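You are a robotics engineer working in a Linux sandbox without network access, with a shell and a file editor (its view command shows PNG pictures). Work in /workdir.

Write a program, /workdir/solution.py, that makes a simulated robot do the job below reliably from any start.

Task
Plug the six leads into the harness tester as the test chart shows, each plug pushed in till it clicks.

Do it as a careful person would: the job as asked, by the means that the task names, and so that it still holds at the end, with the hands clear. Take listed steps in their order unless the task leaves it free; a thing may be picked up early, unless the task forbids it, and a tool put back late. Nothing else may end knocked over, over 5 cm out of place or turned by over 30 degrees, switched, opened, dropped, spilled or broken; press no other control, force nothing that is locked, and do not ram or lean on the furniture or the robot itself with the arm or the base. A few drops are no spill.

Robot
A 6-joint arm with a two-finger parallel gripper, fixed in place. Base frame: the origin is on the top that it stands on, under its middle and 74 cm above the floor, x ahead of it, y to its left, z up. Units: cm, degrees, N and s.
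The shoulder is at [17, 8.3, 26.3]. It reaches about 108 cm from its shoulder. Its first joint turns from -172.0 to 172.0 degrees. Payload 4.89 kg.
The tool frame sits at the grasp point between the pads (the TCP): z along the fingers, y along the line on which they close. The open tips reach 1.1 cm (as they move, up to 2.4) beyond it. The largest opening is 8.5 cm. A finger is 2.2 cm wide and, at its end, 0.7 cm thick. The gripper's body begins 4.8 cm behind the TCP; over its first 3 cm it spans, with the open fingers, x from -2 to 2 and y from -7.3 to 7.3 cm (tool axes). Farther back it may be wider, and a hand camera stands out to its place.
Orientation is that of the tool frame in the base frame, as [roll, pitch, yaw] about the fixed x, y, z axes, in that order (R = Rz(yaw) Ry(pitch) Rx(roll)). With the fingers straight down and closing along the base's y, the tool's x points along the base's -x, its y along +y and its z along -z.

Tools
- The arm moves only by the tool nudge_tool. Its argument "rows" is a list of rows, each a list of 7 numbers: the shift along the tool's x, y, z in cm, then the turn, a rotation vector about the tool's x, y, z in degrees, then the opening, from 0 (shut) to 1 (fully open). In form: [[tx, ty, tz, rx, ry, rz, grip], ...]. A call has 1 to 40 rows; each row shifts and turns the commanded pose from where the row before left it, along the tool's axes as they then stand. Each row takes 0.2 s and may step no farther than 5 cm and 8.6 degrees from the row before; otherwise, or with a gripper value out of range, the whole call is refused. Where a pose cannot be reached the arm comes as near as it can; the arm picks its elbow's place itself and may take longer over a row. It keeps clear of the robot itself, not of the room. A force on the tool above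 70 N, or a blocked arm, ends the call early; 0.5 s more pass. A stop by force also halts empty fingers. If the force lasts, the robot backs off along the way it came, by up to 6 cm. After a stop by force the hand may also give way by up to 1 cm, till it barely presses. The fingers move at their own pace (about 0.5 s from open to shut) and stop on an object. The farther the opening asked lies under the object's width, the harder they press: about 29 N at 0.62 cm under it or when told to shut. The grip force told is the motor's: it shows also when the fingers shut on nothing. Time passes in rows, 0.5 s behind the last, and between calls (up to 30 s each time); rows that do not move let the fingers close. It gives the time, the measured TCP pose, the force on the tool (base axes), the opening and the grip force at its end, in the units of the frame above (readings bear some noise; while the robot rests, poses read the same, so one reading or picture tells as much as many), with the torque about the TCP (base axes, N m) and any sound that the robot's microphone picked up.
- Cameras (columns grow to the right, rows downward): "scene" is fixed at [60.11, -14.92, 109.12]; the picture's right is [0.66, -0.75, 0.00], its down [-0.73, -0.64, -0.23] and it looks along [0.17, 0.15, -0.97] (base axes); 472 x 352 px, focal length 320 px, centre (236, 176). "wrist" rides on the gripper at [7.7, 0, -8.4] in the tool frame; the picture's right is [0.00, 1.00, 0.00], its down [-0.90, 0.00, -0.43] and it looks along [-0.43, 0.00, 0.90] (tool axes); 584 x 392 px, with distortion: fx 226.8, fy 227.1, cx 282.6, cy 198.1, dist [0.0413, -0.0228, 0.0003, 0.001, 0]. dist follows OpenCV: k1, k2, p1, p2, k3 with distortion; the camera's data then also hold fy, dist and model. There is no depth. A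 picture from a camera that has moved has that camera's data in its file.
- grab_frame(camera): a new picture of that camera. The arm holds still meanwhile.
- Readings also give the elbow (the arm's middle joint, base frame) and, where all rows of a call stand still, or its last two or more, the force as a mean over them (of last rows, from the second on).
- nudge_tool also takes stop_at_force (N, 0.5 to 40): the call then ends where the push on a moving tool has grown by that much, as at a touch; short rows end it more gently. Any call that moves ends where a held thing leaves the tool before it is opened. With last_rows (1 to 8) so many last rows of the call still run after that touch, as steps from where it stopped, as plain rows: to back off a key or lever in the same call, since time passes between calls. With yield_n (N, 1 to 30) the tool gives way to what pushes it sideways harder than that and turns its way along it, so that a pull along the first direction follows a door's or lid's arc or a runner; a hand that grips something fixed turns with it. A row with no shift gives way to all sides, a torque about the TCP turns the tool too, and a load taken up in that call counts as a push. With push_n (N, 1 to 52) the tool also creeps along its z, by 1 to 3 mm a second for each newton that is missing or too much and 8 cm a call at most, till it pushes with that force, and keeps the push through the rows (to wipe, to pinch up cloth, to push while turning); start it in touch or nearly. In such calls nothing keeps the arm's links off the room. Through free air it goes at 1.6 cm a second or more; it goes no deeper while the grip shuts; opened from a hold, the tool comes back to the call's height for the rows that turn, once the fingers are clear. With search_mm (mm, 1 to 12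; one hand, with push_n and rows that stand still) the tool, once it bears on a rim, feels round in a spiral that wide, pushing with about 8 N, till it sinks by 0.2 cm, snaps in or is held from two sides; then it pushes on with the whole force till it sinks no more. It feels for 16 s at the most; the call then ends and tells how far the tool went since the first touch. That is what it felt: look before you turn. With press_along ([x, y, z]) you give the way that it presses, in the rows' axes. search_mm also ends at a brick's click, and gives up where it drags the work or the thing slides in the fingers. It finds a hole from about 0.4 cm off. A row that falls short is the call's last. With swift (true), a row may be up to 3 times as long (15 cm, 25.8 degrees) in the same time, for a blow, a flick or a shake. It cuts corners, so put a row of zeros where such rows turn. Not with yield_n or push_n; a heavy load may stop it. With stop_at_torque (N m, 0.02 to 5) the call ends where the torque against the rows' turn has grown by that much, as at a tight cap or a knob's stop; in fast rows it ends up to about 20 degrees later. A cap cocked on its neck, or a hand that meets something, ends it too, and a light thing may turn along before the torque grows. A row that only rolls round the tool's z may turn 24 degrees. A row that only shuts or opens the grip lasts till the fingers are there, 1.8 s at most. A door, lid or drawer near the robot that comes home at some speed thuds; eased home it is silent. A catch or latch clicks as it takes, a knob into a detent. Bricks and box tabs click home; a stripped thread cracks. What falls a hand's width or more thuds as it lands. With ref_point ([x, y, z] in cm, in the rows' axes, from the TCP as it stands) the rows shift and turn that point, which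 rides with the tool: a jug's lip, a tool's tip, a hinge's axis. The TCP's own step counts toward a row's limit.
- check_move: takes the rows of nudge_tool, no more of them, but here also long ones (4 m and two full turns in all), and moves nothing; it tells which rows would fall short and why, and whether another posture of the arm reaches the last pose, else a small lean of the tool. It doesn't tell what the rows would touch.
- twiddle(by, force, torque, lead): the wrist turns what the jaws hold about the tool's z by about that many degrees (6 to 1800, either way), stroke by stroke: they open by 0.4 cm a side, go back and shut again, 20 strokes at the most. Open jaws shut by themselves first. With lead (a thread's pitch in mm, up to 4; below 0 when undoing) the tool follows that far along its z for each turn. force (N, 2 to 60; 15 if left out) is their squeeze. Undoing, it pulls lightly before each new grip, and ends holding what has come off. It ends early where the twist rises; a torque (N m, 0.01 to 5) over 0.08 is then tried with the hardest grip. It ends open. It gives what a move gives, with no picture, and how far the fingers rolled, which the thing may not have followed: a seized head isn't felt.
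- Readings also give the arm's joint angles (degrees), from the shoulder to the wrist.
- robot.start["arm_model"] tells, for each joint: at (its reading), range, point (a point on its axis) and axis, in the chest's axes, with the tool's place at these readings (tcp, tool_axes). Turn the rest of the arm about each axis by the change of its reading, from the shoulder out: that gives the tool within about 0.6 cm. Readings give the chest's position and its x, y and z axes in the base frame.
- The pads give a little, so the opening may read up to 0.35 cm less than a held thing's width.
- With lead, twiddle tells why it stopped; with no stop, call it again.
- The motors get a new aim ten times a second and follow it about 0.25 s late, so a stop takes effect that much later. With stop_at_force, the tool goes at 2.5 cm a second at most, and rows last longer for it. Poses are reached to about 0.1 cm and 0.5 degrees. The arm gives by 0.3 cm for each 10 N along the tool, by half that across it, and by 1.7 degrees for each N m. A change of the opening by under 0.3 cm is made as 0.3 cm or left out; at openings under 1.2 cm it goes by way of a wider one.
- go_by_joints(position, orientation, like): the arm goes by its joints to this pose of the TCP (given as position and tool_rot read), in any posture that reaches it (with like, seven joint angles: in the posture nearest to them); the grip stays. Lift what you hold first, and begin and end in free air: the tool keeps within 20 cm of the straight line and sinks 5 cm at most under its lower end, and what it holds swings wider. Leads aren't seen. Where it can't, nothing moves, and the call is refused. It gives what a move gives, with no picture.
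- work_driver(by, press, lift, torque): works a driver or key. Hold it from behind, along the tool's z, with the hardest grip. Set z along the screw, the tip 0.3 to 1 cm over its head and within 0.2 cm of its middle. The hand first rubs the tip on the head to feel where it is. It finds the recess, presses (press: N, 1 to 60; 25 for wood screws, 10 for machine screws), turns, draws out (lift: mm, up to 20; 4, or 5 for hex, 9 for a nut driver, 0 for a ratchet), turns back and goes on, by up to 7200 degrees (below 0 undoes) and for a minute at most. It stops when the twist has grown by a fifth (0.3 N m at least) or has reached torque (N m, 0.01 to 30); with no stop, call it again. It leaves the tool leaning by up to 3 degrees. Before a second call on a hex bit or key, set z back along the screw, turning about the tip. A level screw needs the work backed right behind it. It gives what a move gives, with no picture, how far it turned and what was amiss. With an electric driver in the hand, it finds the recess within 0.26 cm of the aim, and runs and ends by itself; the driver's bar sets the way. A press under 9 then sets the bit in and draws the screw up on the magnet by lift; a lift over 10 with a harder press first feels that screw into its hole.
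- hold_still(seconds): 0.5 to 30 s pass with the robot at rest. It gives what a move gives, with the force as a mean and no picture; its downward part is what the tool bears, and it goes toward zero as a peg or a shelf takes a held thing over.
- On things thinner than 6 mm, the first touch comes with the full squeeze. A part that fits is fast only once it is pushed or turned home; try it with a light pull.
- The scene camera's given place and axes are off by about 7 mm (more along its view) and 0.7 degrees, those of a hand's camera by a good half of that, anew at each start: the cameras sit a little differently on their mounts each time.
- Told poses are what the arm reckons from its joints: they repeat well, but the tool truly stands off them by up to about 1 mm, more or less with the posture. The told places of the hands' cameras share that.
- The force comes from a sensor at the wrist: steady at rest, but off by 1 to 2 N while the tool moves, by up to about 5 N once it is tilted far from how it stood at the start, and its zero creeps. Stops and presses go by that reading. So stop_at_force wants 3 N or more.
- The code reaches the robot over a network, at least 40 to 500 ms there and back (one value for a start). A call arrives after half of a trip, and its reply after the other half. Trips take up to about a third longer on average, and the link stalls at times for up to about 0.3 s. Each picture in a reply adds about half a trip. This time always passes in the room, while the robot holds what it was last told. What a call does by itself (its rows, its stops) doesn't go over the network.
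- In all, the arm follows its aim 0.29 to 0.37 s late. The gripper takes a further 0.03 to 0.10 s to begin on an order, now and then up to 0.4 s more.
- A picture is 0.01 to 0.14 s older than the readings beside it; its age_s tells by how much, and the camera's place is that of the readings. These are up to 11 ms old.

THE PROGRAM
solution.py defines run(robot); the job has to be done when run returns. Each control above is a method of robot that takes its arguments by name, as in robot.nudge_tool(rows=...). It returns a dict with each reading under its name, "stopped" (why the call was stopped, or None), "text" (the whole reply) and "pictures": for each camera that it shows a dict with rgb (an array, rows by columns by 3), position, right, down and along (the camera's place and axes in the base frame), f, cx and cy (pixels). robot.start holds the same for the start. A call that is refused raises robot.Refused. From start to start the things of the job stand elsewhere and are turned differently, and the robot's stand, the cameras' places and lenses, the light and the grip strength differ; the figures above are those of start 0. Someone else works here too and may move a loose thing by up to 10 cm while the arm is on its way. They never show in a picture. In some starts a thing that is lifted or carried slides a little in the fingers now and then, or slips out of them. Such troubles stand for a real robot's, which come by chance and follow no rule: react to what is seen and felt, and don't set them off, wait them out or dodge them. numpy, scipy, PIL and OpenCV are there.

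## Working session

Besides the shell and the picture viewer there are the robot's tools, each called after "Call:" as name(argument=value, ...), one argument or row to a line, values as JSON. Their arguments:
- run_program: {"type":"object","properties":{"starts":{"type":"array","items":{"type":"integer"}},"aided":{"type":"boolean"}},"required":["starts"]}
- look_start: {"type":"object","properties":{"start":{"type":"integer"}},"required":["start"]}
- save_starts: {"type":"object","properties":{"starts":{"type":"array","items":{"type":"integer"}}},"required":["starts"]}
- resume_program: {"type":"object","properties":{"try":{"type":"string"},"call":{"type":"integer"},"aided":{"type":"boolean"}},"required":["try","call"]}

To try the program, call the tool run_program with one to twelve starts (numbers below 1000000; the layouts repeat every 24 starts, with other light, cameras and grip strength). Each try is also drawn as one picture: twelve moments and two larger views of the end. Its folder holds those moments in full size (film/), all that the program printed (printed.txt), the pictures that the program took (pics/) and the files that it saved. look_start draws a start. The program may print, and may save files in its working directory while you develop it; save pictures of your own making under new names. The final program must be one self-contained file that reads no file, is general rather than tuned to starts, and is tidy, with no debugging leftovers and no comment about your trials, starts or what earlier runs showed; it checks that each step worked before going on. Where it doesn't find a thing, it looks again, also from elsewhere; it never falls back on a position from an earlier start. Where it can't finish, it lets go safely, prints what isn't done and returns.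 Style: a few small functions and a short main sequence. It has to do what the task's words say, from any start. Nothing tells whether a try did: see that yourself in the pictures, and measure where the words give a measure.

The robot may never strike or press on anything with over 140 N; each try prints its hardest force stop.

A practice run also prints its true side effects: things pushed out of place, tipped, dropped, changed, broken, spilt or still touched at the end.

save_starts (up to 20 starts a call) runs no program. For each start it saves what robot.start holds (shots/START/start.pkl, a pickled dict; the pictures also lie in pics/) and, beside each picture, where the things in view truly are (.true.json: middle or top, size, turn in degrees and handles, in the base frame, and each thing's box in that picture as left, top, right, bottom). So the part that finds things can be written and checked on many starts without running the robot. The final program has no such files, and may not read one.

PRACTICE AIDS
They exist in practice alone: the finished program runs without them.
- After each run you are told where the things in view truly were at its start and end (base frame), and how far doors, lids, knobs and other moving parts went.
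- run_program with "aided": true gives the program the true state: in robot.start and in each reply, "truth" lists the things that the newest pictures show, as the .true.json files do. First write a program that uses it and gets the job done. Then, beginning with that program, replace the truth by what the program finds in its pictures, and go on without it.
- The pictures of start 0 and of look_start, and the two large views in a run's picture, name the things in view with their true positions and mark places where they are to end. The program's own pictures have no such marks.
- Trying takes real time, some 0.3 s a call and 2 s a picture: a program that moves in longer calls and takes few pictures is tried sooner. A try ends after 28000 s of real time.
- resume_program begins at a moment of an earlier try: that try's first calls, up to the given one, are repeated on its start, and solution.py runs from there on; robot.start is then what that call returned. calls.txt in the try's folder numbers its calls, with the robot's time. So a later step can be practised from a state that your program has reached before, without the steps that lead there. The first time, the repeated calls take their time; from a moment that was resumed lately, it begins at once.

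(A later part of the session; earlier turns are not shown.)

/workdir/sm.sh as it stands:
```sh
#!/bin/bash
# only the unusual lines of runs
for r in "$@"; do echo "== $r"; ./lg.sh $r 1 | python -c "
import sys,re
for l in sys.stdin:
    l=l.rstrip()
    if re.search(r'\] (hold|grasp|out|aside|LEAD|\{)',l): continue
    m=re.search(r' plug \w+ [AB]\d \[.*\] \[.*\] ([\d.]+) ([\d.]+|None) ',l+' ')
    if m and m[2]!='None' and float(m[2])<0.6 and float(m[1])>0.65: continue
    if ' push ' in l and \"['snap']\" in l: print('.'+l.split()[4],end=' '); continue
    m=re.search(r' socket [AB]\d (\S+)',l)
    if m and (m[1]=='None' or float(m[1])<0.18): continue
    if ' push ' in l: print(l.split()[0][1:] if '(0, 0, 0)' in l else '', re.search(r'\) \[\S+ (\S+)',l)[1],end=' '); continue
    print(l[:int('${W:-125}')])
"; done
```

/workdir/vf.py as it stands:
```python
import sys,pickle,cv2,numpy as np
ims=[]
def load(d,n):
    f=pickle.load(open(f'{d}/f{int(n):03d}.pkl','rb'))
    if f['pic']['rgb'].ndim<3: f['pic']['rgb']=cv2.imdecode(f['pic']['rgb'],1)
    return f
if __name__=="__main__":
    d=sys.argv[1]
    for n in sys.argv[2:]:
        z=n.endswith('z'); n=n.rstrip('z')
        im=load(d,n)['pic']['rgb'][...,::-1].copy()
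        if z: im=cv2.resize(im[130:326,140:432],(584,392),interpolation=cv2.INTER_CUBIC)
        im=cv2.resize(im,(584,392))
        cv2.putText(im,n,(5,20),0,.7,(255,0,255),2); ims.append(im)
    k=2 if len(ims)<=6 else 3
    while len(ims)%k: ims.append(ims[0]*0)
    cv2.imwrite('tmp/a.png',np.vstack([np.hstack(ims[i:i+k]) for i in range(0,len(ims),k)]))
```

```bash
cd /workdir && sed -n 400,760p p5_handle.py; cat dev.py main_a.py
```

```text
    for pitch in (0, 6, -6):
        heard, nose = len(arm.sounds), grasp.carried(*arm.pose()).points(NOSE_TIP)
        angles = lean + [0, 0, pitch]
        arm.move(grasp.carrying(nose, angles), grasp.carrying(nose * [1, 0, 1] + [0, 2.3, 0], angles),
                 step=0.15, force=22 + abs(lean[0]))
        depth = grasp.carried(*arm.pose()).points(NOSE_TIP)[1]
        log("push", socket, (0, 0, pitch), (grasp.carried(*arm.pose()).points(NOSE_TIP) - socket_place(socket)).round(2), arm.reply["grip_width"], arm.sounds[heard:], bool(arm.reply["stopped"]), lean.round(1))
        if arm.sounds[heard:][-1:] == ["snap"]:
            return True, depth
        if arm.reply["grip_width"] < 1.5 or depth > 1.2:
            raise Trouble(f"the plug gave way in the fingers at {socket}")
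        if depth < 0.25 or not arm.reply["stopped"] or abs(lean[0]) > 2:
            break
    return False, depth


def is_wedged(arm):
    """Whether the held plug resists a small move to the side."""
    start = arm.pose()
    free = arm.shift([-0.6 * np.sign(start[0][0]), 0, 0], step=0.1, force=6)
    arm.move(start, step=0.2, force=20)
    return not free


def push_home(bench, grasp, socket):
    """Get a held plug into its socket, aiming about the best place so far till it enters; says whether it clicked."""
    arm, aim, deepest = bench.arm, socket_place(socket) + [0, -0.7, -0.05], 0.25
    for x, z, roll in AIMS:
        lean = seat_angles(arm, grasp, socket, roll)
        if lean is None:
            continue
        nose = grasp.carried(*arm.pose()).points(NOSE_TIP)
        out = [grasp.carrying(nose * [1, 0, 1] + [0, -0.7, 0], lean)] if nose[1] > -0.7 else []
        arm.move(*out, grasp.carrying(aim + [x, 0, z], lean), step=0.5, force=25 if out else 10)
        clicked, depth = press(bench, grasp, socket, lean)
        if clicked or depth > 0.3 and is_wedged(arm):
            return clicked
        if depth > deepest:
            aim, deepest = aim + [x, 0, z], depth
    raise Trouble(f"the plug did not enter {socket}")


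def slide_out(bench, grasp, sights):
    """Slide a held plug low over the bench till no other lead lies on it and it can be lifted; gives the grasp there."""
    beside = lattice(((-1.35, 1.35), (-4.0, 2.6), (0.4, 2.8)), (2, 34, 3))
    options = []
    for across, along in itertools.product((0, -2.5, 2.5), (0, -2, 2, -3.5, 3.5, -5, 5)):
        pose = grasp.place + turn("z", grasp.plug.angles[0]) @ [across, along, 0.4], grasp.angles
        plug = grasp.carried(*pose)
        is_clear = plug.points(NOSE)[:, 1].max() < -0.7 and bench.is_free(*pose, 2.0)
        if across == along == 0 or is_clear and along * grasp.run_up >= 0 and not bench.strains(grasp.place, pose[0]):
            options.append((7 * clutter(sights, plug.points(beside), plug.colour) + 0.5 * swept_clutter(grasp, [pose], sights)
                            + 0.03 * abs(along) + 0.06 * abs(across) + 0.3 * bool(grasp.run_up and not along)
                            + (not is_clear), across, along, pose))
    log("out", [(round(float(o[0]), 2), *o[1:3]) for o in (options[0], min(options))])
    pose = min(options)[-1]
    bench.arm.move(pose, **pace(bench, pose[0]))
    place, angles = raised(pose, -0.4)
    return replace(grasp, place=place, plug=grasp.carried(place, angles))


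def carry(bench, grasp, socket):
    """Bring a held plug before its socket; where its lead catches, take another way."""
    for way in ways_to_socket(bench, grasp, socket):
        if bench.arm.move(*way, **pace(bench, grasp.plug.place)):
            return
        log("caught", feel(bench.arm))
        if bench.arm.reply["grip_width"] < 1.5:
            raise Trouble(f"the {grasp.plug.colour} plug slipped from the fingers")
    raise Trouble(f"the {grasp.plug.colour} plug did not get to {socket}")


def regrip(bench, grasp, plug):
    """Open the fingers and shut them anew on a plug that lies so; gives that grasp, or None where there is no room."""
    place, angles = grasp.carrying(plug.points(NOSE_TIP), plug.angles)
    if not bench.is_free(place, angles, grasp.opening):
        return None
    bench.arm.grip(grasp.opening)
    bench.arm.move((place, angles), force=6)
    bench.arm.grip(0.0)
    log("regrip", plug.angles.round(), bench.arm.reply["grip_width"])
    return replace(grasp, place=place, angles=angles, plug=plug)


def pick_up(bench, planned):
    """Take a plug, and again where it stands on an edge or has moved in the fingers; gives the grasp as it came out."""
    grasp, width = planned, take(bench, planned)
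    log("grasp", grasp.angles.round(1), grasp.opening, "run-up", grasp.run_up, round(grasp.cost, 2), width, grasp.is_direct)
    for roll in (14, -14, 28, -28) if 2.09 < width < 2.55 else ():
        if abs(bench.arm.reply["grip_width"] - PLUG_WIDTH) > 0.1:
            grasp = regrip(bench, planned, twisted(planned.plug, 0, roll)) or grasp
    try:
        held = check_hold(bench, grasp)
        has_moved = np.linalg.norm(held.plug.place - grasp.plug.place) > 0.28 or abs(held.plug.angles - grasp.plug.angles)[0] > 1.8
        again = has_moved and regrip(bench, grasp, held.plug)
        return check_hold(bench, again) if again else held
    except Trouble:
        back_out(bench, planned)
        raise


def set_aside(bench, grasp, sights, socket):
    """Lay a held plug on a free spot; one that lay on its side is rolled on the way."""
    spots = (spot for _, spot in free_spots(bench, grasp.plug, sights, socket))
    spots = sorted(itertools.islice(spots, 30), key=lambda spot: bench.strains(grasp.plug.place, spot.place))
    roll = bench.chance.choice((-30, 30)) if bench.arm.reply["grip_width"] < 1.78 else 0
    lay_down(bench, grasp, [*spots[:2], grasp.plug], roll)
    let_go(bench)


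def insert(bench, grasp, sights, socket):
    """Take a plug, carry it to its socket and push it home. One held amiss is set aside, and one that fails put back."""
    grasp = slide_out(bench, pick_up(bench, grasp), sights)
    bench.landings.pop()
    if not (grasp.is_direct and grasp.nose_room() > 1.05 and -0.12 < bench.arm.reply["grip_width"] - PLUG_WIDTH < 0.2):
        return set_aside(bench, grasp, sights, socket)
    try:
        carry(bench, grasp, socket)
        grasp = check_hold(bench, grasp)
        clicked = push_home(bench, grasp, socket)
    except Trouble as trouble:
        log("failed", trouble)
        lay_down(bench, grasp, [grasp.plug])
        raise
    let_go(bench)
    if not clicked:
        return reseat(bench, socket)
    bench.seated.add(socket)
    if abs(grasp.carried(*bench.arm.pose()).angles[0]) > 2:
        tamp(bench, socket)


# ---------------------------------------------------------------- plugs that stick in their sockets

def grasp_in_socket(bench, socket, gap, from_behind=False):
    """A grasp on a plug that stands so far out of its socket: on its sides, or behind its shoulders."""
    for roll, tilt in itertools.product((0, -3.5, 3.5, -7, 7, -9, 9), (32, 42, 22)):
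        plug = Plug(COLOUR_OF[socket], socket_place(socket) + [0, SEATED_Y - gap, 0], np.array([0.0, roll, 0.0]))
        behind = {"front": BODY[0, 1], "lift": LYING_Z - 2 * PAD_HALF * np.sin(np.radians(tilt))}
        grasp = plug_grasp(plug, tilt, **behind if from_behind else {})
        if bench.can_take(grasp, ignore_seated=True) and bench.arm.in_reach(grasp.place + [0, 1.5, 0], grasp.angles):
            return grasp
    raise Trouble(f"the plug in {socket} is out of reach")


def tamp(bench, socket):
    """Push the plug in a socket on from behind, a fingertip on each side of its cable; says whether it clicked."""
    arm, heard = bench.arm, len(bench.arm.sounds)
    take(bench, grasp_in_socket(bench, socket, 1.1, from_behind=True), opening=1.0)
    arm.shift([0, 2.5, 0], step=0.15, force=24)
    log("tamp", socket, arm.sounds[heard:], feel(arm)[:22])
    arm.shift([0, -0.9, 0], step=0.5, force=24)
    let_go(bench)
    return "snap" in arm.sounds[heard:]


def reseat(bench, socket):
    """Push home a plug that sticks short of its seat; one that stays stuck is drawn out for a new try."""
    clicked = socket in bench.seated
    bench.seated.discard(socket)
    for _ in range(3):
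        clicked |= tamp(bench, socket)
        gap = bench.look_at_sockets([socket]).get(socket)
        if gap is None:
            return
        if clicked and gap < FLUSH:
            return bench.seated.add(socket)
    grasp = grasp_in_socket(bench, socket, gap)
    if abs(take(bench, grasp) - PLUG_WIDTH) < 0.25:
        lay_down(bench, grasp, [Plug(grasp.plug.colour, np.array([0.8 * grasp.place[0], -12, LYING_Z]), np.zeros(3))])
    raise Trouble(f"the plug did not click into {socket}")


def check_sockets(bench, names):
    """Look at some sockets, and push home the plugs that stick in them short of the click; says whether all was well."""
    gaps = bench.look_at_sockets(names)
    doubtful = [name for name in names if name not in bench.seated or gaps.get(name, np.inf) > FLUSH]
    bench.seated -= set(doubtful) - set(gaps)
    for name in [name for name in doubtful if name in gaps]:
        try:
            reseat(bench, name)
        except Trouble as trouble:
            log("TROUBLE", trouble)
            let_go(bench)
    return not doubtful


def press_flush(bench):
    """Push once more on the plugs that stand out farther than the rest; a black plug's outline comes out a little short."""
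    gaps = {name: gap + 0.07 * (COLOUR_OF[name] == "black") for name, gap in bench.look_at_sockets(bench.seated).items()}
    for name, gap in gaps.items():
        if gap > np.median(list(gaps.values())) + 0.07:
            tamp(bench, name)


# ---------------------------------------------------------------- drawing a lead out of the way

def hook_pose(place, heading):
    """The pose that has the fingertips just over the bench at some place, and lower beyond the bench's edge."""
    axes = hand_axes((heading, 0, HOOK_TILT))
    height = 0.04 if place[1] > BENCH_FRONT - 6 else -0.4
    return [*place[:2], height - PAD_HALF * axes[2, 0]] - TIP * axes[:, 2], np.array([heading, 0, HOOK_TILT])


def hook_start(plugs, sights):
    """A bare place between the two legs of a loose lead and the place of its bend, or None."""
    footprint = lattice(((-1.3, 1.3), (-1.3, 1.3), (0.1, 0.4)), (9, 9, 2))
    legs = [[point for point, _, _ in trace_cable(sights, plug, 15)] for plug in plugs]
    for step, (left, right) in reversed(list(enumerate(zip(*legs)))[7:]):
        place = (left + right) / 2 * [1, 1, 0]
        if 3.2 < np.linalg.norm(left - right) < 9 and place[1] > BENCH_FRONT + 1 and clutter(sights, place + footprint) < 0.06:
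            rod = place - (plugs[0].place + plugs[1].place) / 2 * [1, 1, 0]
            return place, place + (18 - step) * rod / np.linalg.norm(rod)
    return None


def drags(bench, plugs, sights):
    """Ways to draw a loose lead to the front by its bend: each a cost, the plugs as they would trail, and a path."""
    start = hook_start(plugs, sights)
    if start is None:
        return
    (landing, bend), colour = start, plugs[0].colour
    heading = np.degrees(np.arctan2(bend[0] - landing[0], landing[1] - bend[1]))
    body, fingers, room = (lattice(((-half, half), span, (-0.6, 0)), (13, 13, 2))
                           for half, span in ((1.0, (-2, 0)), (2.6, (-2, 0)), (2.4, (-3.5, 2.5))))
    for way in (0, -18, 18):
        path = [hook_pose(landing, heading), hook_pose(bend, heading)]
        cost = 0.2 + 0.003 * abs(way) + 0.3 * sum(np.linalg.norm(landing - old) < 3 for old, _ in bench.landings)
        for far in range(2, 25, 2):
            swing = (way - heading) * (1 - np.exp(-far / 18))
            place = bend - far * turn("z", way)[:, 1]
            path = path + [hook_pose(place, heading + swing)]
            trailing = [Plug(colour, place + turn("z", swing) @ (plug.place - bend), plug.angles + [swing, 0, 0])
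                        for plug in plugs]
            cost += 0.01 + 2 * sum(clutter(sights, plug.points(body), colour) for plug in trailing)
            cost += 4 * clutter(sights, place + LYING_Z * UP + fingers @ turn("z", heading + swing).T, colour)
            if cost > 0.7 or min(plug.place[1] for plug in trailing) < PARKING_Y or not bench.is_free(*raised(path[-1], 1), HOOK_OPENING):
                break
            yield cost + 4 * sum(clutter(sights, plug.points(room), colour) for plug in trailing), trailing, path


def draw_back(bench, path):
    """Set the shut fingers down inside a lead's bend, open them to its width and draw it along a path."""
    arm = bench.arm
    bench.landings.append((path[0][0] * [1, 1, 0], UP))
    bench.travel(raised(path[0], APPROACH), 0.6)
    arm.move(raised(path[0], 2))
    if arm.move(raised(path[0], 0.2), step=0.5, force=6):
        arm.grip(HOOK_OPENING)
        if not arm.move(*path, step=0.5, force=8):
            log("hook stopped", feel(arm), path[-1][0].round(1))
        arm.shift(0.8 * turn("z", arm.pose()[1][0])[:, 1] + 0.2 * UP, step=0.5, force=8)
    arm.grip(1.6)
    let_go(bench)


# ---------------------------------------------------------------- what to do next

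def pair_ends(plugs, sockets):
    """Loose plugs with their sockets, the left one with A. First comes the one that spreads the lead more."""
    if len(sockets) == 1 or len(plugs) == 1:
        return [(plugs[0], min(sockets, key=lambda name: abs(socket_place(name)[0] - plugs[0].place[0])))]
    right = sum(plug.axes[:, 0] for plug in plugs) + [0.3, 0, 0]
    left, right = sorted(plugs, key=lambda plug: plug.place @ right)
    spreads = [np.linalg.norm(socket_place(name) - other.place) for name, other in zip(sockets, (right, left))]
    ends = [(left, sockets[0]), (right, sockets[1])][::1 if spreads[0] > spreads[1] else -1]
    return ends if min(spreads) > 9 else ends[:1]


def fetch_unseen(bench, colour):
    """Draw out by its cable a plug that shows nowhere on the bench, as if it lay beneath its socket."""
    socket = bench.chance.choice(bench.open_sockets(colour))
    plug = Plug(colour, np.array([socket_place(socket)[0], -3.0, LYING_Z]), np.zeros(3))
    if not pull_free(bench, plug, [bench.look_from(plug.place + [side, -4, 22]) for side in (-6, 6)], socket):
        raise Trouble(f"no loose {colour} plug was found")


def plug_in(bench, colour, tries=12):
    """Get one more plug of a lead into its socket, freeing it first where it is awkward; says whether it went."""
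    open_before, pulls, misses = bench.open_sockets(colour), 0, 0
    for attempt in range(tries):
        try:
            plugs = bench.find(colour)
            if not plugs:
                fetch_unseen(bench, colour)
                continue
            ends = pair_ends(plugs, bench.open_sockets(colour))
            plug, socket = ends[attempt // 4 % len(ends)]
            plug, sights = bench.inspect(plug)
            grasp = plan_grasp(bench, plug, sights, socket)
            log("plug", colour, socket, plug.place.round(2), plug.angles.round(1), round(plug.match, 2), grasp and round(grasp.cost, 2), truth_near(bench, plug))
            risk = (grasp.cost if grasp else np.inf) + 0.3 * misses - 0.5 * pulls - 0.6
            pulls += risk > 0
            if not (risk > 0 and pull_free(bench, plug, sights, socket, budget=0.8 + 5 * risk)) and grasp:
                insert(bench, grasp, sights, socket)
        except Trouble as trouble:
            log("TROUBLE", trouble)
            misses += 1
            let_go(bench)
            bench.go_home()
            check_sockets(bench, bench.open_sockets(colour))
        if "pop" in bench.arm.sounds:
            check_sockets(bench, COLOUR_OF)
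            bench.arm.sounds.clear()
        if bench.seated.intersection(open_before):
            return True
    return False


def hindrance(colour, own_plugs, plugs):
    """How much a lead, as it is carried to its sockets and then hangs there, hinders taking some other plugs."""
    span = [socket_place(name)[0] for name in CHART[colour]] + [plug.place[0] for plug in own_plugs]
    return sum(hides(colour, plug) + 0.18 * (min(span) < plug.place[0] < max(span)) for plug in plugs)


def plan_leads(bench, found, sights):
    """The best lead to plug in next, and the path of a drag that should come before it, if any.

    The best order takes upper, begun and entangled leads early, and hinders the other plugs least, where they lie
    or are drawn to. Only a lead that crosses no other is drawn.
    """
    over, options, harm = crossings(sights, found), {}, {}
    for late, plugs in found.items():
        is_urgent = (len(bench.open_sockets(late)) == 1 or any(bench.loops_around(plug.place) for plug in plugs)
                     or any({(late, other), (other, late)} <= over for other in found))
        options[late] = [(0.0, plugs, None)]
        if not is_urgent and len(plugs) == 2 and not any(late in pair for pair in over):
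            options[late] += drags(bench, plugs, sights)
        for early in found:
            harm[early, late] = (np.array([hindrance(early, found[early], option[1]) for option in options[late]])
                                 + 1.2 * ((late, early) in over) + 0.4 * is_urgent)

    def costs(order):
        return [np.array([option[0] for option in options[late]]) + sum(harm[early, late] for early in order[:number])
                for number, late in enumerate(order)]

    order = min(itertools.permutations(found), key=lambda order: sum(cost.min() for cost in costs(order)))
    chosen = [options[colour][cost.argmin()] for colour, cost in zip(order, costs(order))]
    log({colour: ([(*p.place[:2].round().astype(int).tolist(), round(p.angles[0])) for p in plugs]) for colour, plugs in found.items()})
    log("ORDER", " ".join(f"{colour[:3]}{cost.min():.1f}" + "".join("<" + a[:3] for a, b in over if b == colour) + (f"(drag {option[1][0].place[:2].round()})" if option[2] else "") for colour, cost, option in zip(order, costs(order), chosen)))
    return order[0], min((option for option in chosen if option[2]), key=lambda option: option[0], default=[None])[-1]


def next_lead(bench, colours):
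    """Draw back the leads that would come to lie under others, and give the lead to plug in next."""
    for _ in colours:
        colour, path = plan_leads(bench, *bench.survey(colours))
        if path is None:
            break
        try:
            draw_back(bench, path)
        except Trouble as trouble:
            log("TROUBLE", trouble)
            let_go(bench)
    return colour
# ---------------------------------------------------------------- dev only
import pickle, time, traceback
np.set_printoptions(suppress=True, linewidth=200)
CAP = 4000
LOG = open('log.txt', 'w')
class Proxy:
    def __init__(s, robot):
        s._r = robot; s.start = robot.start; s.Refused = robot.Refused; s.n = 0; s.truth = None; s.arm = None; s.calls = 0; s.bench = None
        global PROXY; PROXY = s
    def __getattr__(s, name):
        f = getattr(s._r, name)
        def call(**k):
            r = f(**k); s.calls += 1
            if r.get('clock', 0) > CAP: log('CAPPED', sorted(set(COLOUR_OF) - s.bench.seated)); raise RuntimeError('cap')
            if name == 'grab_frame':
                s.n += 1; s.truth = r.get('truth'); a = s.arm; pic = dict(r['pictures'][k['camera']])
                pic['rgb'] = cv2.imencode('.png', pic['rgb'])[1]
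                pickle.dump(dict(pic=pic, truth=s.truth, tester=a.tester, mount=a.mount, white=a.white, seated={n: COLOUR_OF[n] for n in s.bench.seated} if s.bench else {},
                                 reply={x: a.reply[x] for x in ('position', 'tool_rot', 'grip_width', 'clock', 'joint angles')}, call=s.calls), open(f'f{s.n:03d}.pkl', 'wb'))
            elif r.get('stopped') and 'as much as was asked' not in r['stopped']: log('  stopped:', r['stopped'][:150])
            if 'heard' in r['text'] and 'heard: snap\n' not in r['text'] + '\n': log('  ', [l for l in r['text'].split('\n') if 'heard' in l])
            return r
        return call
_init = Arm.__init__
def _init2(self, robot):
    robot = Proxy(robot); _init(self, robot); robot.arm = self
Arm.__init__ = _init2
_binit = Bench.__init__
def _binit2(self, arm):
    _binit(self, arm); arm.robot.bench = self
    pickle.dump((arm.tester, arm.mount, arm.white, arm.hand), open('calib.pkl', 'wb'))
Bench.__init__ = _binit2
T0 = time.time()
def log(*a):
    LOG.write(f"[c{PROXY.calls} f{PROXY.n} t{PROXY.arm.reply['clock']:.0f} w{time.time()-T0:.0f}] " + ' '.join(map(str, a)) + '\n'); LOG.flush()
def truth_near(bench, plug):
    t = bench.arm.tester; out = []
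    for x in PROXY.truth or []:
        if x['name'] == plug.colour + ' plug':
            p = turn('z', -t[2]) @ (np.array(x['centre']) - [t[0], t[1], 0])
            out.append((np.linalg.norm(p - plug.place), f"TRUE d{(p - plug.place).round(2)} yaw {wrap(x['yaw'] - t[2]):.0f} tilt {x['tilt']} z {x.get('foot_top_z')}"))
    return min(out)[1] if out else ''


def resume(robot, rundir, start, seated=None, opening=FULL_OPEN):
    s = pickle.load(open(f'/workdir/shots/{start % 24}/start.pkl', 'rb'))
    for k in ('arm_model', 'chest position'): robot.start.setdefault(k, s[k])
    arm = Arm(robot)
    arm.tester, arm.mount, arm.white, arm.hand = pickle.load(open(f'/workdir/runs/{rundir}/calib.pkl', 'rb'))
    arm.opening = opening
    bench = Bench(arm); bench.seated = set(seated or ())
    return arm, bench
def feel(arm):
    back = turn('z', -arm.tester[2]); r = arm.reply
    heard = [l for l in r['text'].split('\n') if 'heard' in l or 'sound' in l]
    return f"p{arm.pose()[0].round(2)} a{arm.pose()[1].round(1)} F{(back @ r['wrist_force']).round(1)} T{(back @ r['torque']).round(2)} w{r['grip_width']} {heard}"
# ---------------------------------------------------------------- the job

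def plug_all(bench):
    """Plug in one lead after the other; a lead that will not go in is left for the next round."""
    stuck = set()
    for _ in range(2 * len(CHART)):
        colours = [colour for colour in CHART if bench.open_sockets(colour) and colour not in stuck]
        if not colours:
            break
        colour = next_lead(bench, colours)
        log("LEAD", colour)
        if not all(plug_in(bench, colour) for _ in range(2) if bench.open_sockets(colour)):
            stuck.add(colour)


def withdraw(bench):
    """Let go and bring the hand clear of the work."""
    with contextlib.suppress(Trouble):
        let_go(bench)
    with contextlib.suppress(Trouble):
        bench.go_home()
        bench.arm.shift(10 * UP)


def run(robot):
    arm = Arm(robot)
    try:
        calibrate(arm)
    except Trouble as trouble:
        print(f"Not done: no lead is plugged in, since {trouble}.")
        return
    bench = Bench(arm)
    for number in range(ROUNDS):
        try:
            plug_all(bench)
            if number == 0:
                press_flush(bench)
            if check_sockets(bench, COLOUR_OF):
                break
        except Trouble as trouble:
            print(f"Trouble: {trouble}.")
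            withdraw(bench)
    withdraw(bench)
    left = [f"{colour} in {name}" for name, colour in COLOUR_OF.items() if name not in bench.seated]
    log("SEATED", len(bench.seated), left)
    print(f"Not done: {', '.join(left)}." if left else "All twelve plugs have clicked in and sit as the chart shows.")
```

```bash
cd /workdir && cat main_x.py; cat so.sh; W=130 ./so.sh 046_start347 | sed -n 1,120p
```

```text
def run(robot):
    arm = Arm(robot); calibrate(arm); bench = Bench(arm)
    found, sights = bench.survey(["white", "orange", "red", "black"])
    for colour, opening in (("white", 3.6), ("orange", 3.6), ("red", 3.6), ("black", 3.6)):
        try:
            plugs = bench.find(colour)
            log("FOUND", colour, [(p.place.round(1), p.angles[0].round()) for p in plugs])
            mid = np.mean([p.place for p in plugs], axis=0) * [1, 1, 0]
            heading = np.mean([p.angles[0] for p in plugs])
            axis = turn("z", heading)[:, 1]
            far = (max(p.place[1] for p in plugs) + 19) / axis[1]
            if far < 1: continue
            tip = TIP - 1.3 * (opening / FULL_OPEN) ** 2.5
            land = mid - 15 * axis + (tip + 0.08) * UP
            angles = np.array([heading, 0, 0])
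            bench.travel((land + 7 * UP, angles), 1.6)
            arm.move((land + 1.5 * UP, angles)); arm.move((land + 0.2 * UP, angles), step=0.5, force=6)
            arm.grip(opening)
            end = land - (5.7 + far) * axis
            path = [(land, angles)]
            if end[1] < -37: path += [(land - (land[1] + 36.5) / axis[1] * axis, angles), (end - 0.6 * UP, angles)]
            else: path += [(end, angles)]
            ok = arm.move(*path, step=0.5, force=5)
            log("SLID", colour, round(far, 1), ok, feel(arm))
            arm.shift(0.8 * axis, step=0.5, force=8); arm.grip(1.6); arm.shift(9 * UP)
        except Trouble as t:
            log("TROUBLE", t); let_go(bench)
        bench.look_from(np.array([0., -22, 30])); log("AFTER", colour)
#!/bin/bash
# order + unusual lines
for r in "$@"; do echo "== $r"; grep -v 'socket\|aside\|push \|hold\| out \|grasp\|] {\|LEAD\|regrip\|pinch 0.[23]\|tamp' runs/$r/log.txt | sed 's/ TRUE.*//; s/ T\[.*//; s/\[c[0-9]* f\([0-9]*\) t[0-9]* w[0-9]*\]/f\1/; s/TROUBLE the /!/; s/TROUBLE /!/; s/ 0\.0\x27/\x27/g; s/\x27//g; s/  */ /g; s/\.\([] ]\)/\1/g; s/ 0\.8 \]/]/; s/ 0 0 *\]/]/; s/plug //' | cut -c1-${W:-130}; done
== 046_start347
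f12 ORDER red0.0 bla0.4<yel yel2.0<bla ora1.0(drag [-10 -19]) whi0.6(drag [-17 -17]) blu0.0
f17 ORDER red0.0 bla0.4<yel yel2.0<bla ora1.0(drag [-10 -19]) whi0.4 blu0.0
f22 ORDER red0.0 bla0.4<yel yel2.0<bla ora0.9(drag [ -4 -19]) whi0.4 blu0.0
f22 hook stopped p[ -6.96 -34.2 2.42] a[ 1.2 -0.1 -12.3] F[-0.2 -3.3 -0.5]
f27 ORDER red0.0 bla0.4<yel yel2.0<bla ora1.2(drag [-10 -19]) whi0.4 blu0.0
f27 hook stopped p[ -7.01 -32.3 2.51] a[ 1.1 -0.4 -12.1] F[-0.4 0.1 0.4]
f32 ORDER bla0.0<yel ora0.0 yel2.0<bla red1.9(drag [ 3 -23]) whi0.4 blu0.0
f37 ORDER red0.0 bla0.4<yel ora1.1 yel2.4<bla whi0.4 blu0.0
f40 red A1 [ 3.42 -18.32] [-4] 0.85 0.25
f45 red B2 [ 3.07 -19.5] [-79.4] 0.84 0.15
f52 ORDER bla0.0<yel ora0.0 yel2.0<bla whi0.0 blu0.0
f55 black A6 [ 14.37 -17.26] [26.7] 0.81 0.3 
f62 black B3 [ 19.19 -11.56] [-48.7] 0.83 0.19 
f69 ORDER ora0.0 yel0.8 whi0.0 blu0.0
f72 orange B6 [ -4.36 -16.93] [1.1] 0.86 0.16
f77 orange A5 [ -5.3 -18.27] [68.5] 0.85 0.13
f84 ORDER yel0.0 whi0.0 blu0.0
f87 yellow A3 [ 19.26 -16.44] [-102.8] 0.9 0.71
f89 pull yellow 0.94 0.09 [] [ 15.3 -15.5 2.5] [77 0 5] lift 0.7 by [3.4 2.9]
f92 yellow A3 [ 22.09 -11.87] [-80.6] 0.9 0.07
f93 caught p[-16.65 -7.32 8.32] a[ 0.4 0.5 32.6] F[ 0.9 -0.7 0.9]
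f97 yellow B4 [ 5.64 -14.58 1.54] [-129.3 0 -19.8] 0.83 0.64
f99 pull yellow nose 0.96 0.54 [] [ 7.7 -16.3 2.7] [51 0 8] lift 0.3 by [4.5 2.6]
f99 pinch 1.04
f102 yellow B4 [ 8.56 -13.83 1.36] [-116.6 17.8 -14.5] 0.84 0.35
f103 lay down [17.5 -7.1 0.8] [-81] 30
f106 yellow B4 [ 9.52 -7.92 1.41] [-88.2 0 -17.6] 0.74 0.6
f106 !fingers ran into something
f111 yellow B4 [ 9.47 -7.93 1.33] [-89.4 0 -18.1] 0.83 0.51
f111 [heard: pop]
f112 caught p[ 9.44 -7.99 3.94] a[-75.3 0.2 -8.3] F[-1 0.1 1.2]
f112 caught p[ 9.43 -7.95 4.02] a[-75.2 0.3 -8.4] F[-0.4 0.6 -0.2]
f112 failed the yellow did not get to B4
f112 lay down [ 9.3 -8 1.4] [-74 0 -18] 0
f112 !yellow did not get to B4
f124 yellow B4 [ 9.23 -10.86 1.3 ] [-105.6 -0 -16.2] 0.84 0.93
f126 pull yellow nose 0.89 0.46 [] [ 9.4 -10.9 3.3] [ 74 0 -24] lift 0.3 by [ 3.9 -1.1]
f126 pinch 1.59
f129 yellow B4 [ 10.91 -11.58 1.24] [-101.5 -0 -12.4] 0.84 0.99
f133 yellow B4 [ 9.42 -10.99 1.32] [-105.5 -0 -16.4] 0.83 0.96
f134 lay down [ 9.4 -11 1.3] [-105 0 -16] 30
f137 yellow B4 [ 9.64 -10.39 1.3 ] [-102.5 -0 -15.2] 0.83 0.91
f141 yellow B4 [ 9.79 -10.36 1.32] [-101.3 -0 -14.9] 0.83 0.85
f142 lay down [ 9.8 -10.4 1.3] [-101 0 -15] 30
f145 yellow B4 [ 9.64 -10.13 1.37] [-101.1 -0 -14.7] 0.83 0.96
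f149 yellow B4 [ 9.59 -10.07 1.35] [-100.7 -0 -15.1] 0.84 0.99
f153 yellow B4 [ 9.73 -10.07 1.33] [-100.4 -0 -14.9] 0.83 1.02
f156 lay down [ 9.7 -10.1 1.3] [-100 -0 -15] 30
f161 ORDER bla0.0 whi0.0 blu0.0
f164 black B3 [15.02 -8.06] [-99.9] 0.82 0.38 
f171 ORDER whi0.0 blu0.0
f174 white B5 [-17.43 -17.68] [1.8] 0.91 0.06
f179 white A4 [ -5.72 -21.7] [93.6] 0.91 0.01
f186 ORDER blu0.0
f189 blue B1 [-31.19 -7.11] [-8.2] 0.89 0.08
f195 blue A2 [-21.11 -15.63] [73.8] 0.89 0.01
f216 ORDER yel0.0
f219 yellow B4 [10.33 -9.9 1.26] [-98.7 -0 -1.8] 0.73 1.22
f221 pull yellow nose 2.97 0.67 [] [ 11.3 -10 3 ] [81 0 2] lift 0.3 by [ 5.2 -5.2]
f221 pinch 1.68
f221 pull stopped p[ 11.35 -10.09 3.38] a[81.1 0.3 1.5] F[1.4 1.3 0.4]
f224 yellow B4 [10.14 -9.58 1.32] [-94.3 -0 -11.3] 0.84 1.32
f227 lay down [ 6.5 -11.8 1.3] [-94 0 -11] -30
f227 !there is no way to a pose
f232 yellow B4 [ 7.3 -11.46 2.08] [-114.2 -0 -8.2] 0.84 0.87
f233 lay down [ 7.3 -11.5 2.1] [-100 0 -8] -30
f233 !there is no way to a pose
f238 yellow B4 [ 7.43 -11.43 2.19] [-116.8 0 -4.4] 0.81 0.89
f239 lay down [ 7.4 -11.4 2.2] [-103 0 -4] -30
f239 !there is no way to a pose
f244 yellow B4 [ 7.45 -11.51 2.11] [-115.8 -0 -7 ] 0.82 0.78
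f247 lay down [18.3 -8.7 0.8] [-82] 30
f253 yellow B4 [16.82 -9.53 1.57] [-87.6 0 -13.8] 0.72 0.73
f253 !yellow is not between the fingers
f260 yellow B4 [16.02 -9.93 1.28] [-85.3 21.2 -9.3] 0.69 1.31
f262 pull yellow nose 2.37 1.34 [] [ 16.5 -10.6 3.1] [-85 21 13] lift 0.3 by [1.9 4.4]
f262 pinch 1.59
f262 pull stopped p[18.3 -6.33 3.29] a[-65.6 21.1 12.2] F[-0.9 -1.1 0.3]
f265 yellow B4 [15.47 -7.62 0.97] [-75 24 -4] 0.83 1.31
f267 lay down [17.1 -7.5 1 ] [-82 24 -4] -30
f270 yellow B4 [15.54 -7.1 1.12] [-75.8 18.5 -5.7] 0.81 0.85
f286 ORDER yel0.0
f289 yellow B4 [15.89 -4.07 1.2 ] [-51.7 16.4 4.2] 0.79 1.56
f291 pull yellow 2.3 0.97 [] [12.4 -6.8 2.5] [-52 0 45] lift 0.7 by [ 0.4 -4.1]
f291 !fingers came down on something
f296 yellow B4 [14.85 -3.81 0.97] [-42.3 24.8 -2.5] 0.86 None
f298 pull yellow 2.63 1.11 [] [ 7 -9.1 3.5] [83 0 5] lift 0.7 by [-6.9 -3.9]
f298 [heard: pop]
f301 yellow B4 [12.89 -9.2 0.94] [-54.7 19.9 -5.6] 0.7 1.48
f303 !yellow is not between the fingers
f303 [heard: pop]
f317 yellow B4 [13.55 -8.23] [-51.1] 0.77 0.81
f317 !yellow is not between the fingers
f322 yellow B4 [14.25 -7.59 0.96] [-51.1 20.1 -4.7] 0.84 0.73
f323 lay down [ -1.6 -19.9 0.8] [-52] -30
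f326 yellow B4 [ 2.89 -21.66 1.12] [-83.4 22 -7.9] 0.85 0.06
f327 lay down [ 12.5 -18 0.8] [-73] 30
f330 yellow B4 [ 11.1 -16.61 1.07] [-50.1 20 -2 ] 0.84 0.44
f331 lay down [ 14.5 -17.7 0.8] [-74] -30
f334 yellow B4 [ 13.34 -16.37 1.1 ] [-47.7 20 -2.2] 0.84 0.61
f335 lay down [ 11.1 -18.4 0.8] [-48] 30
f338 yellow B4 [ 10.94 -18.43 1.05] [-54.9 20.2 -3.8] 0.87 0.73
f339 lay down [ 16.6 -14.4 0.8] [-55] -30
f342 yellow B4 [ 14.92 -14.04 1.06] [-40.4 19.1 -2.7] 0.82 0.8
f343 lay down [ 10.3 -19.4 0.8] [-41] -30
f346 yellow B4 [ 10.81 -19.66 1.02] [-55.6 20.5 -3.2] 0.86 0.72
f347 lay down [ -1.2 -18.8 0.8] [-36] 30
f350 yellow B4 [ 3.74 -21.98 1.09] [-78.7 15.1 -4.5] 0.91 0.16
f352 lay down [ 11 -20 0.8] [-75] -30
f357 ORDER whi0.0 ora3.1
f360 white A4 [-8.87 -4.68 1.4 ] [ 35.6 0 -22.3] 0.81 None
f362 pull white 3.48 1.61 [] [ 0.2 -13.8 4.9] [61 0 5] lift 0.7 by [ 6.1 -17.1]
f362 pinch 0.4
f362 pull stopped p[ 2.99 -21.3 5.65] a[61 -0.3 5 ] F[-0.1 2.8 -0.5]
f367 white A4 [-5.5 -8.27 1.52] [ 20.9 0 -22.5] 0.63 1.39
f369 pull white nose 1.87 1.44 [] [-5.5 -7.9 3.5] [ 7 0 18] lift 0.3 by [-4.7 0.4]
f369 pinch 1.93
f369 pull stopped p[-7.4 -7.69 3.68] a[20.6 0.2 17.4] F[1 1.7 1.2]
f374 white A4 [-7.23 -7.07 1.36] [ 34.3 0 -18.4] 0.6 2.54
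```

```bash
cd /workdir; cat vg.py; cat sn.sh; cat tab.py
```

```text
import sys,cv2,numpy as np
from vf import load
ims=[]
for a in sys.argv[1:]:
    r,ns=a.split(':')
    for n in ns.split(','):
        z=n.endswith('z'); im=load('runs/'+r,n.rstrip('z'))['pic']['rgb'][...,::-1].copy()
        if z: im=cv2.resize(im[130:326,140:432],(584,392),interpolation=cv2.INTER_CUBIC)
        im=cv2.resize(im,(584,392))[:330]; cv2.putText(im,r+':'+n,(5,20),0,.6,(255,0,255),2); ims.append(im)
k=2 if len(ims)<=4 else 3
while len(ims)%k: ims.append(ims[0]*0)
cv2.imwrite('tmp/a.png',np.vstack([np.hstack(ims[i:i+k]) for i in range(0,len(ims),k)]))
#!/bin/bash
# short unusual log
W=${W:-112} ./sm.sh "$@" | sed 's/ T\[.*//; s/\[c[0-9]* f\([0-9]*\) t[0-9]*\]/f\1/; s/TROUBLE the /!/; s/TROUBLE /!/; s/ is between the fingers.*/ between/; s/ plug is not in its place.*/ misplaced/; s/ plug is not between.*/ missed/; s/\.\([] ]\)/\1/g' | grep -v 'tamp B6 \[\] p' | grep -v ' pinch 0.[23]'
import sys,glob,re,collections
rows=collections.defaultdict(list)
for r in sys.argv[1:]:
    for d in sorted(glob.glob(f'runs/{r}_start*')):
        try: L=['']+open(d+'/log.txt').read().split('\n')
        except: continue
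        seq=[];t=0
        for l in L:
            m=re.match(r'\[c\d+ f\d+ t(\d+) w\d+\] (.*)',l)
            if not m: continue
            t=int(m[1]); s=m[2]
            if s.startswith('LEAD'): seq.append([{'black':'K'}.get(s.split()[1],s.split()[1][0].upper()),0])
            if s.startswith('plug ') and seq: seq[-1][1]+=1
        end='ok' if 'SEATED 12' in L[-2] else 'CAP' if 'CAPPED' in L[-2] else 'fail' if 'SEATED' in L[-2] else '-'
        n=int(d.split('start')[1]); rows[n%24].append(f"{r}/{n} "+''.join(a+(str(b) if b!=2 else '') for a,b in seq)+f" {t} {end}")
for k in sorted(rows): print(k,' | '.join(rows[k]))
```

```bash
cd /workdir && grep -n 'f9[2-9] \|f10[0-3] ' runs/046_start347/log.txt | cut -c1-170; python vg.py 046_start347:8,80,82,95
```

```text
82:[c319 f92 t672 w424] plug yellow A3 [ 22.09 -11.87   0.8 ] [-80.6   0.    0. ] 0.9 0.07 TRUE d[ 0.01 -0.05  0.  ] yaw -81 tilt 90 z [0.0, 1.6]
83:[c323 f92 t683 w429] grasp [-80.6   0.   32. ] 2.75 run-up 0 0.07 1.93 True
84:[c324 f93 t683 w429] hold 1.93 slid 0.06 turned 0.7 0.83 -80 TRUE d[ 0.09  0.07 -0.1 ] yaw -79 tilt 90 z [0.0, 1.7]
85:[c324 f93 t683 w429] aside -0.06 -0.26
86:[c324 f93 t683 w429] out [(0.0, 0, 0), (0.0, 0, 0)]
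87:[c332 f93 t741 w485] caught p[-16.65  -7.32   8.32] a[ 0.4  0.5 32.6] F[ 0.9 -0.7  0.9] T[0.01 0.01 0.04] w1.93 []
88:[c344 f94 t830 w561] hold 1.88 slid 0.07 turned 0.1 0.83 1 TRUE d[-0.01 -0.03 -0.1 ] yaw 1 tilt 91 z [4.7, 6.4]
89:[c344 f94 t830 w561] aside -0.07 -0.25
90:[c346 f94 t837 w567] push A3 (0, 0, 0) [-0.08  0.87  0.02] 1.93 ['snap'] True [-0.  0.  0.]
91:[c354 f97 t848 w576] plug yellow B4 [  5.64 -14.58   1.54] [-129.3    0.   -19.8] 0.83 0.64 TRUE d[-0.04 -0.06 -0.04] yaw -64 tilt 70 z [-0.3, 3.3]
92:[c358 f99 t856 w584] pull yellow nose 0.96 0.54 [] [  7.7 -16.3   2.7] [51.  0.  8.] lift 0.3 by [4.5 2.6]
93:[c362 f99 t868 w587] pinch 1.04
94:[c371 f102 t885 w602] plug yellow B4 [  8.56 -13.83   1.36] [-116.6   17.8  -14.5] 0.84 0.35 TRUE d[ 0.04 -0.    0.04] yaw -67 tilt 77 z [-0.2, 3.0]
95:[c375 f102 t898 w605] grasp [ 63.4 -17.8  -7.5] 2.75 run-up 0 0.35 1.64 True
96:[c376 f103 t898 w606] out [(0.01, 0, 0), (0.01, 0, 0)]
97:[c377 f103 t899 w607] lay down [17.5 -7.1  0.8] [-81.   0.   0.] 30
```

View /workdir/tmp/a.png

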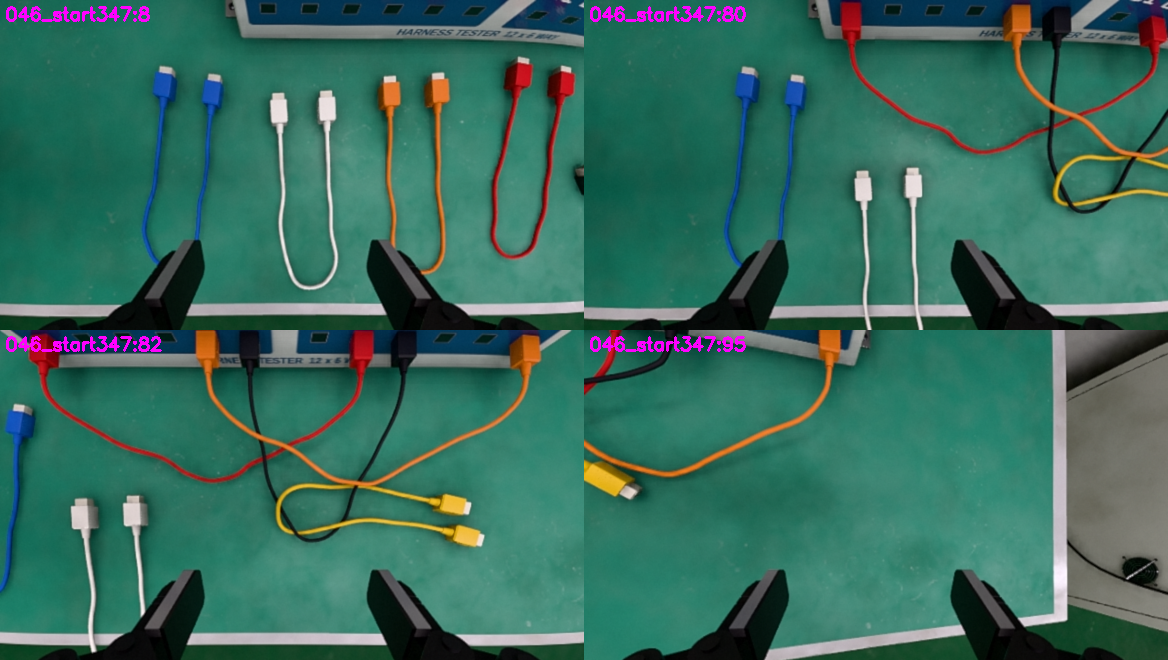

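```bash
cd /workdir && python - <<'E'
import cv2,numpy as np
from vf import load
a=load('runs/046_start347','82')['pic']['rgb'][...,::-1]
b=load('runs/046_start347','98')['pic']['rgb'][...,::-1]
c=load('runs/046_start347','11')['pic']['rgb'][...,::-1]
d=load('runs/046_start347','12')['pic']['rgb'][...,::-1]
A=cv2.resize(a[110:240,250:440],(584,392),interpolation=cv2.INTER_CUBIC)
cv2.imwrite('tmp/a.png',np.vstack([np.hstack([A,b]),np.hstack([c,d])]))
E
```

```text
(no output)
```

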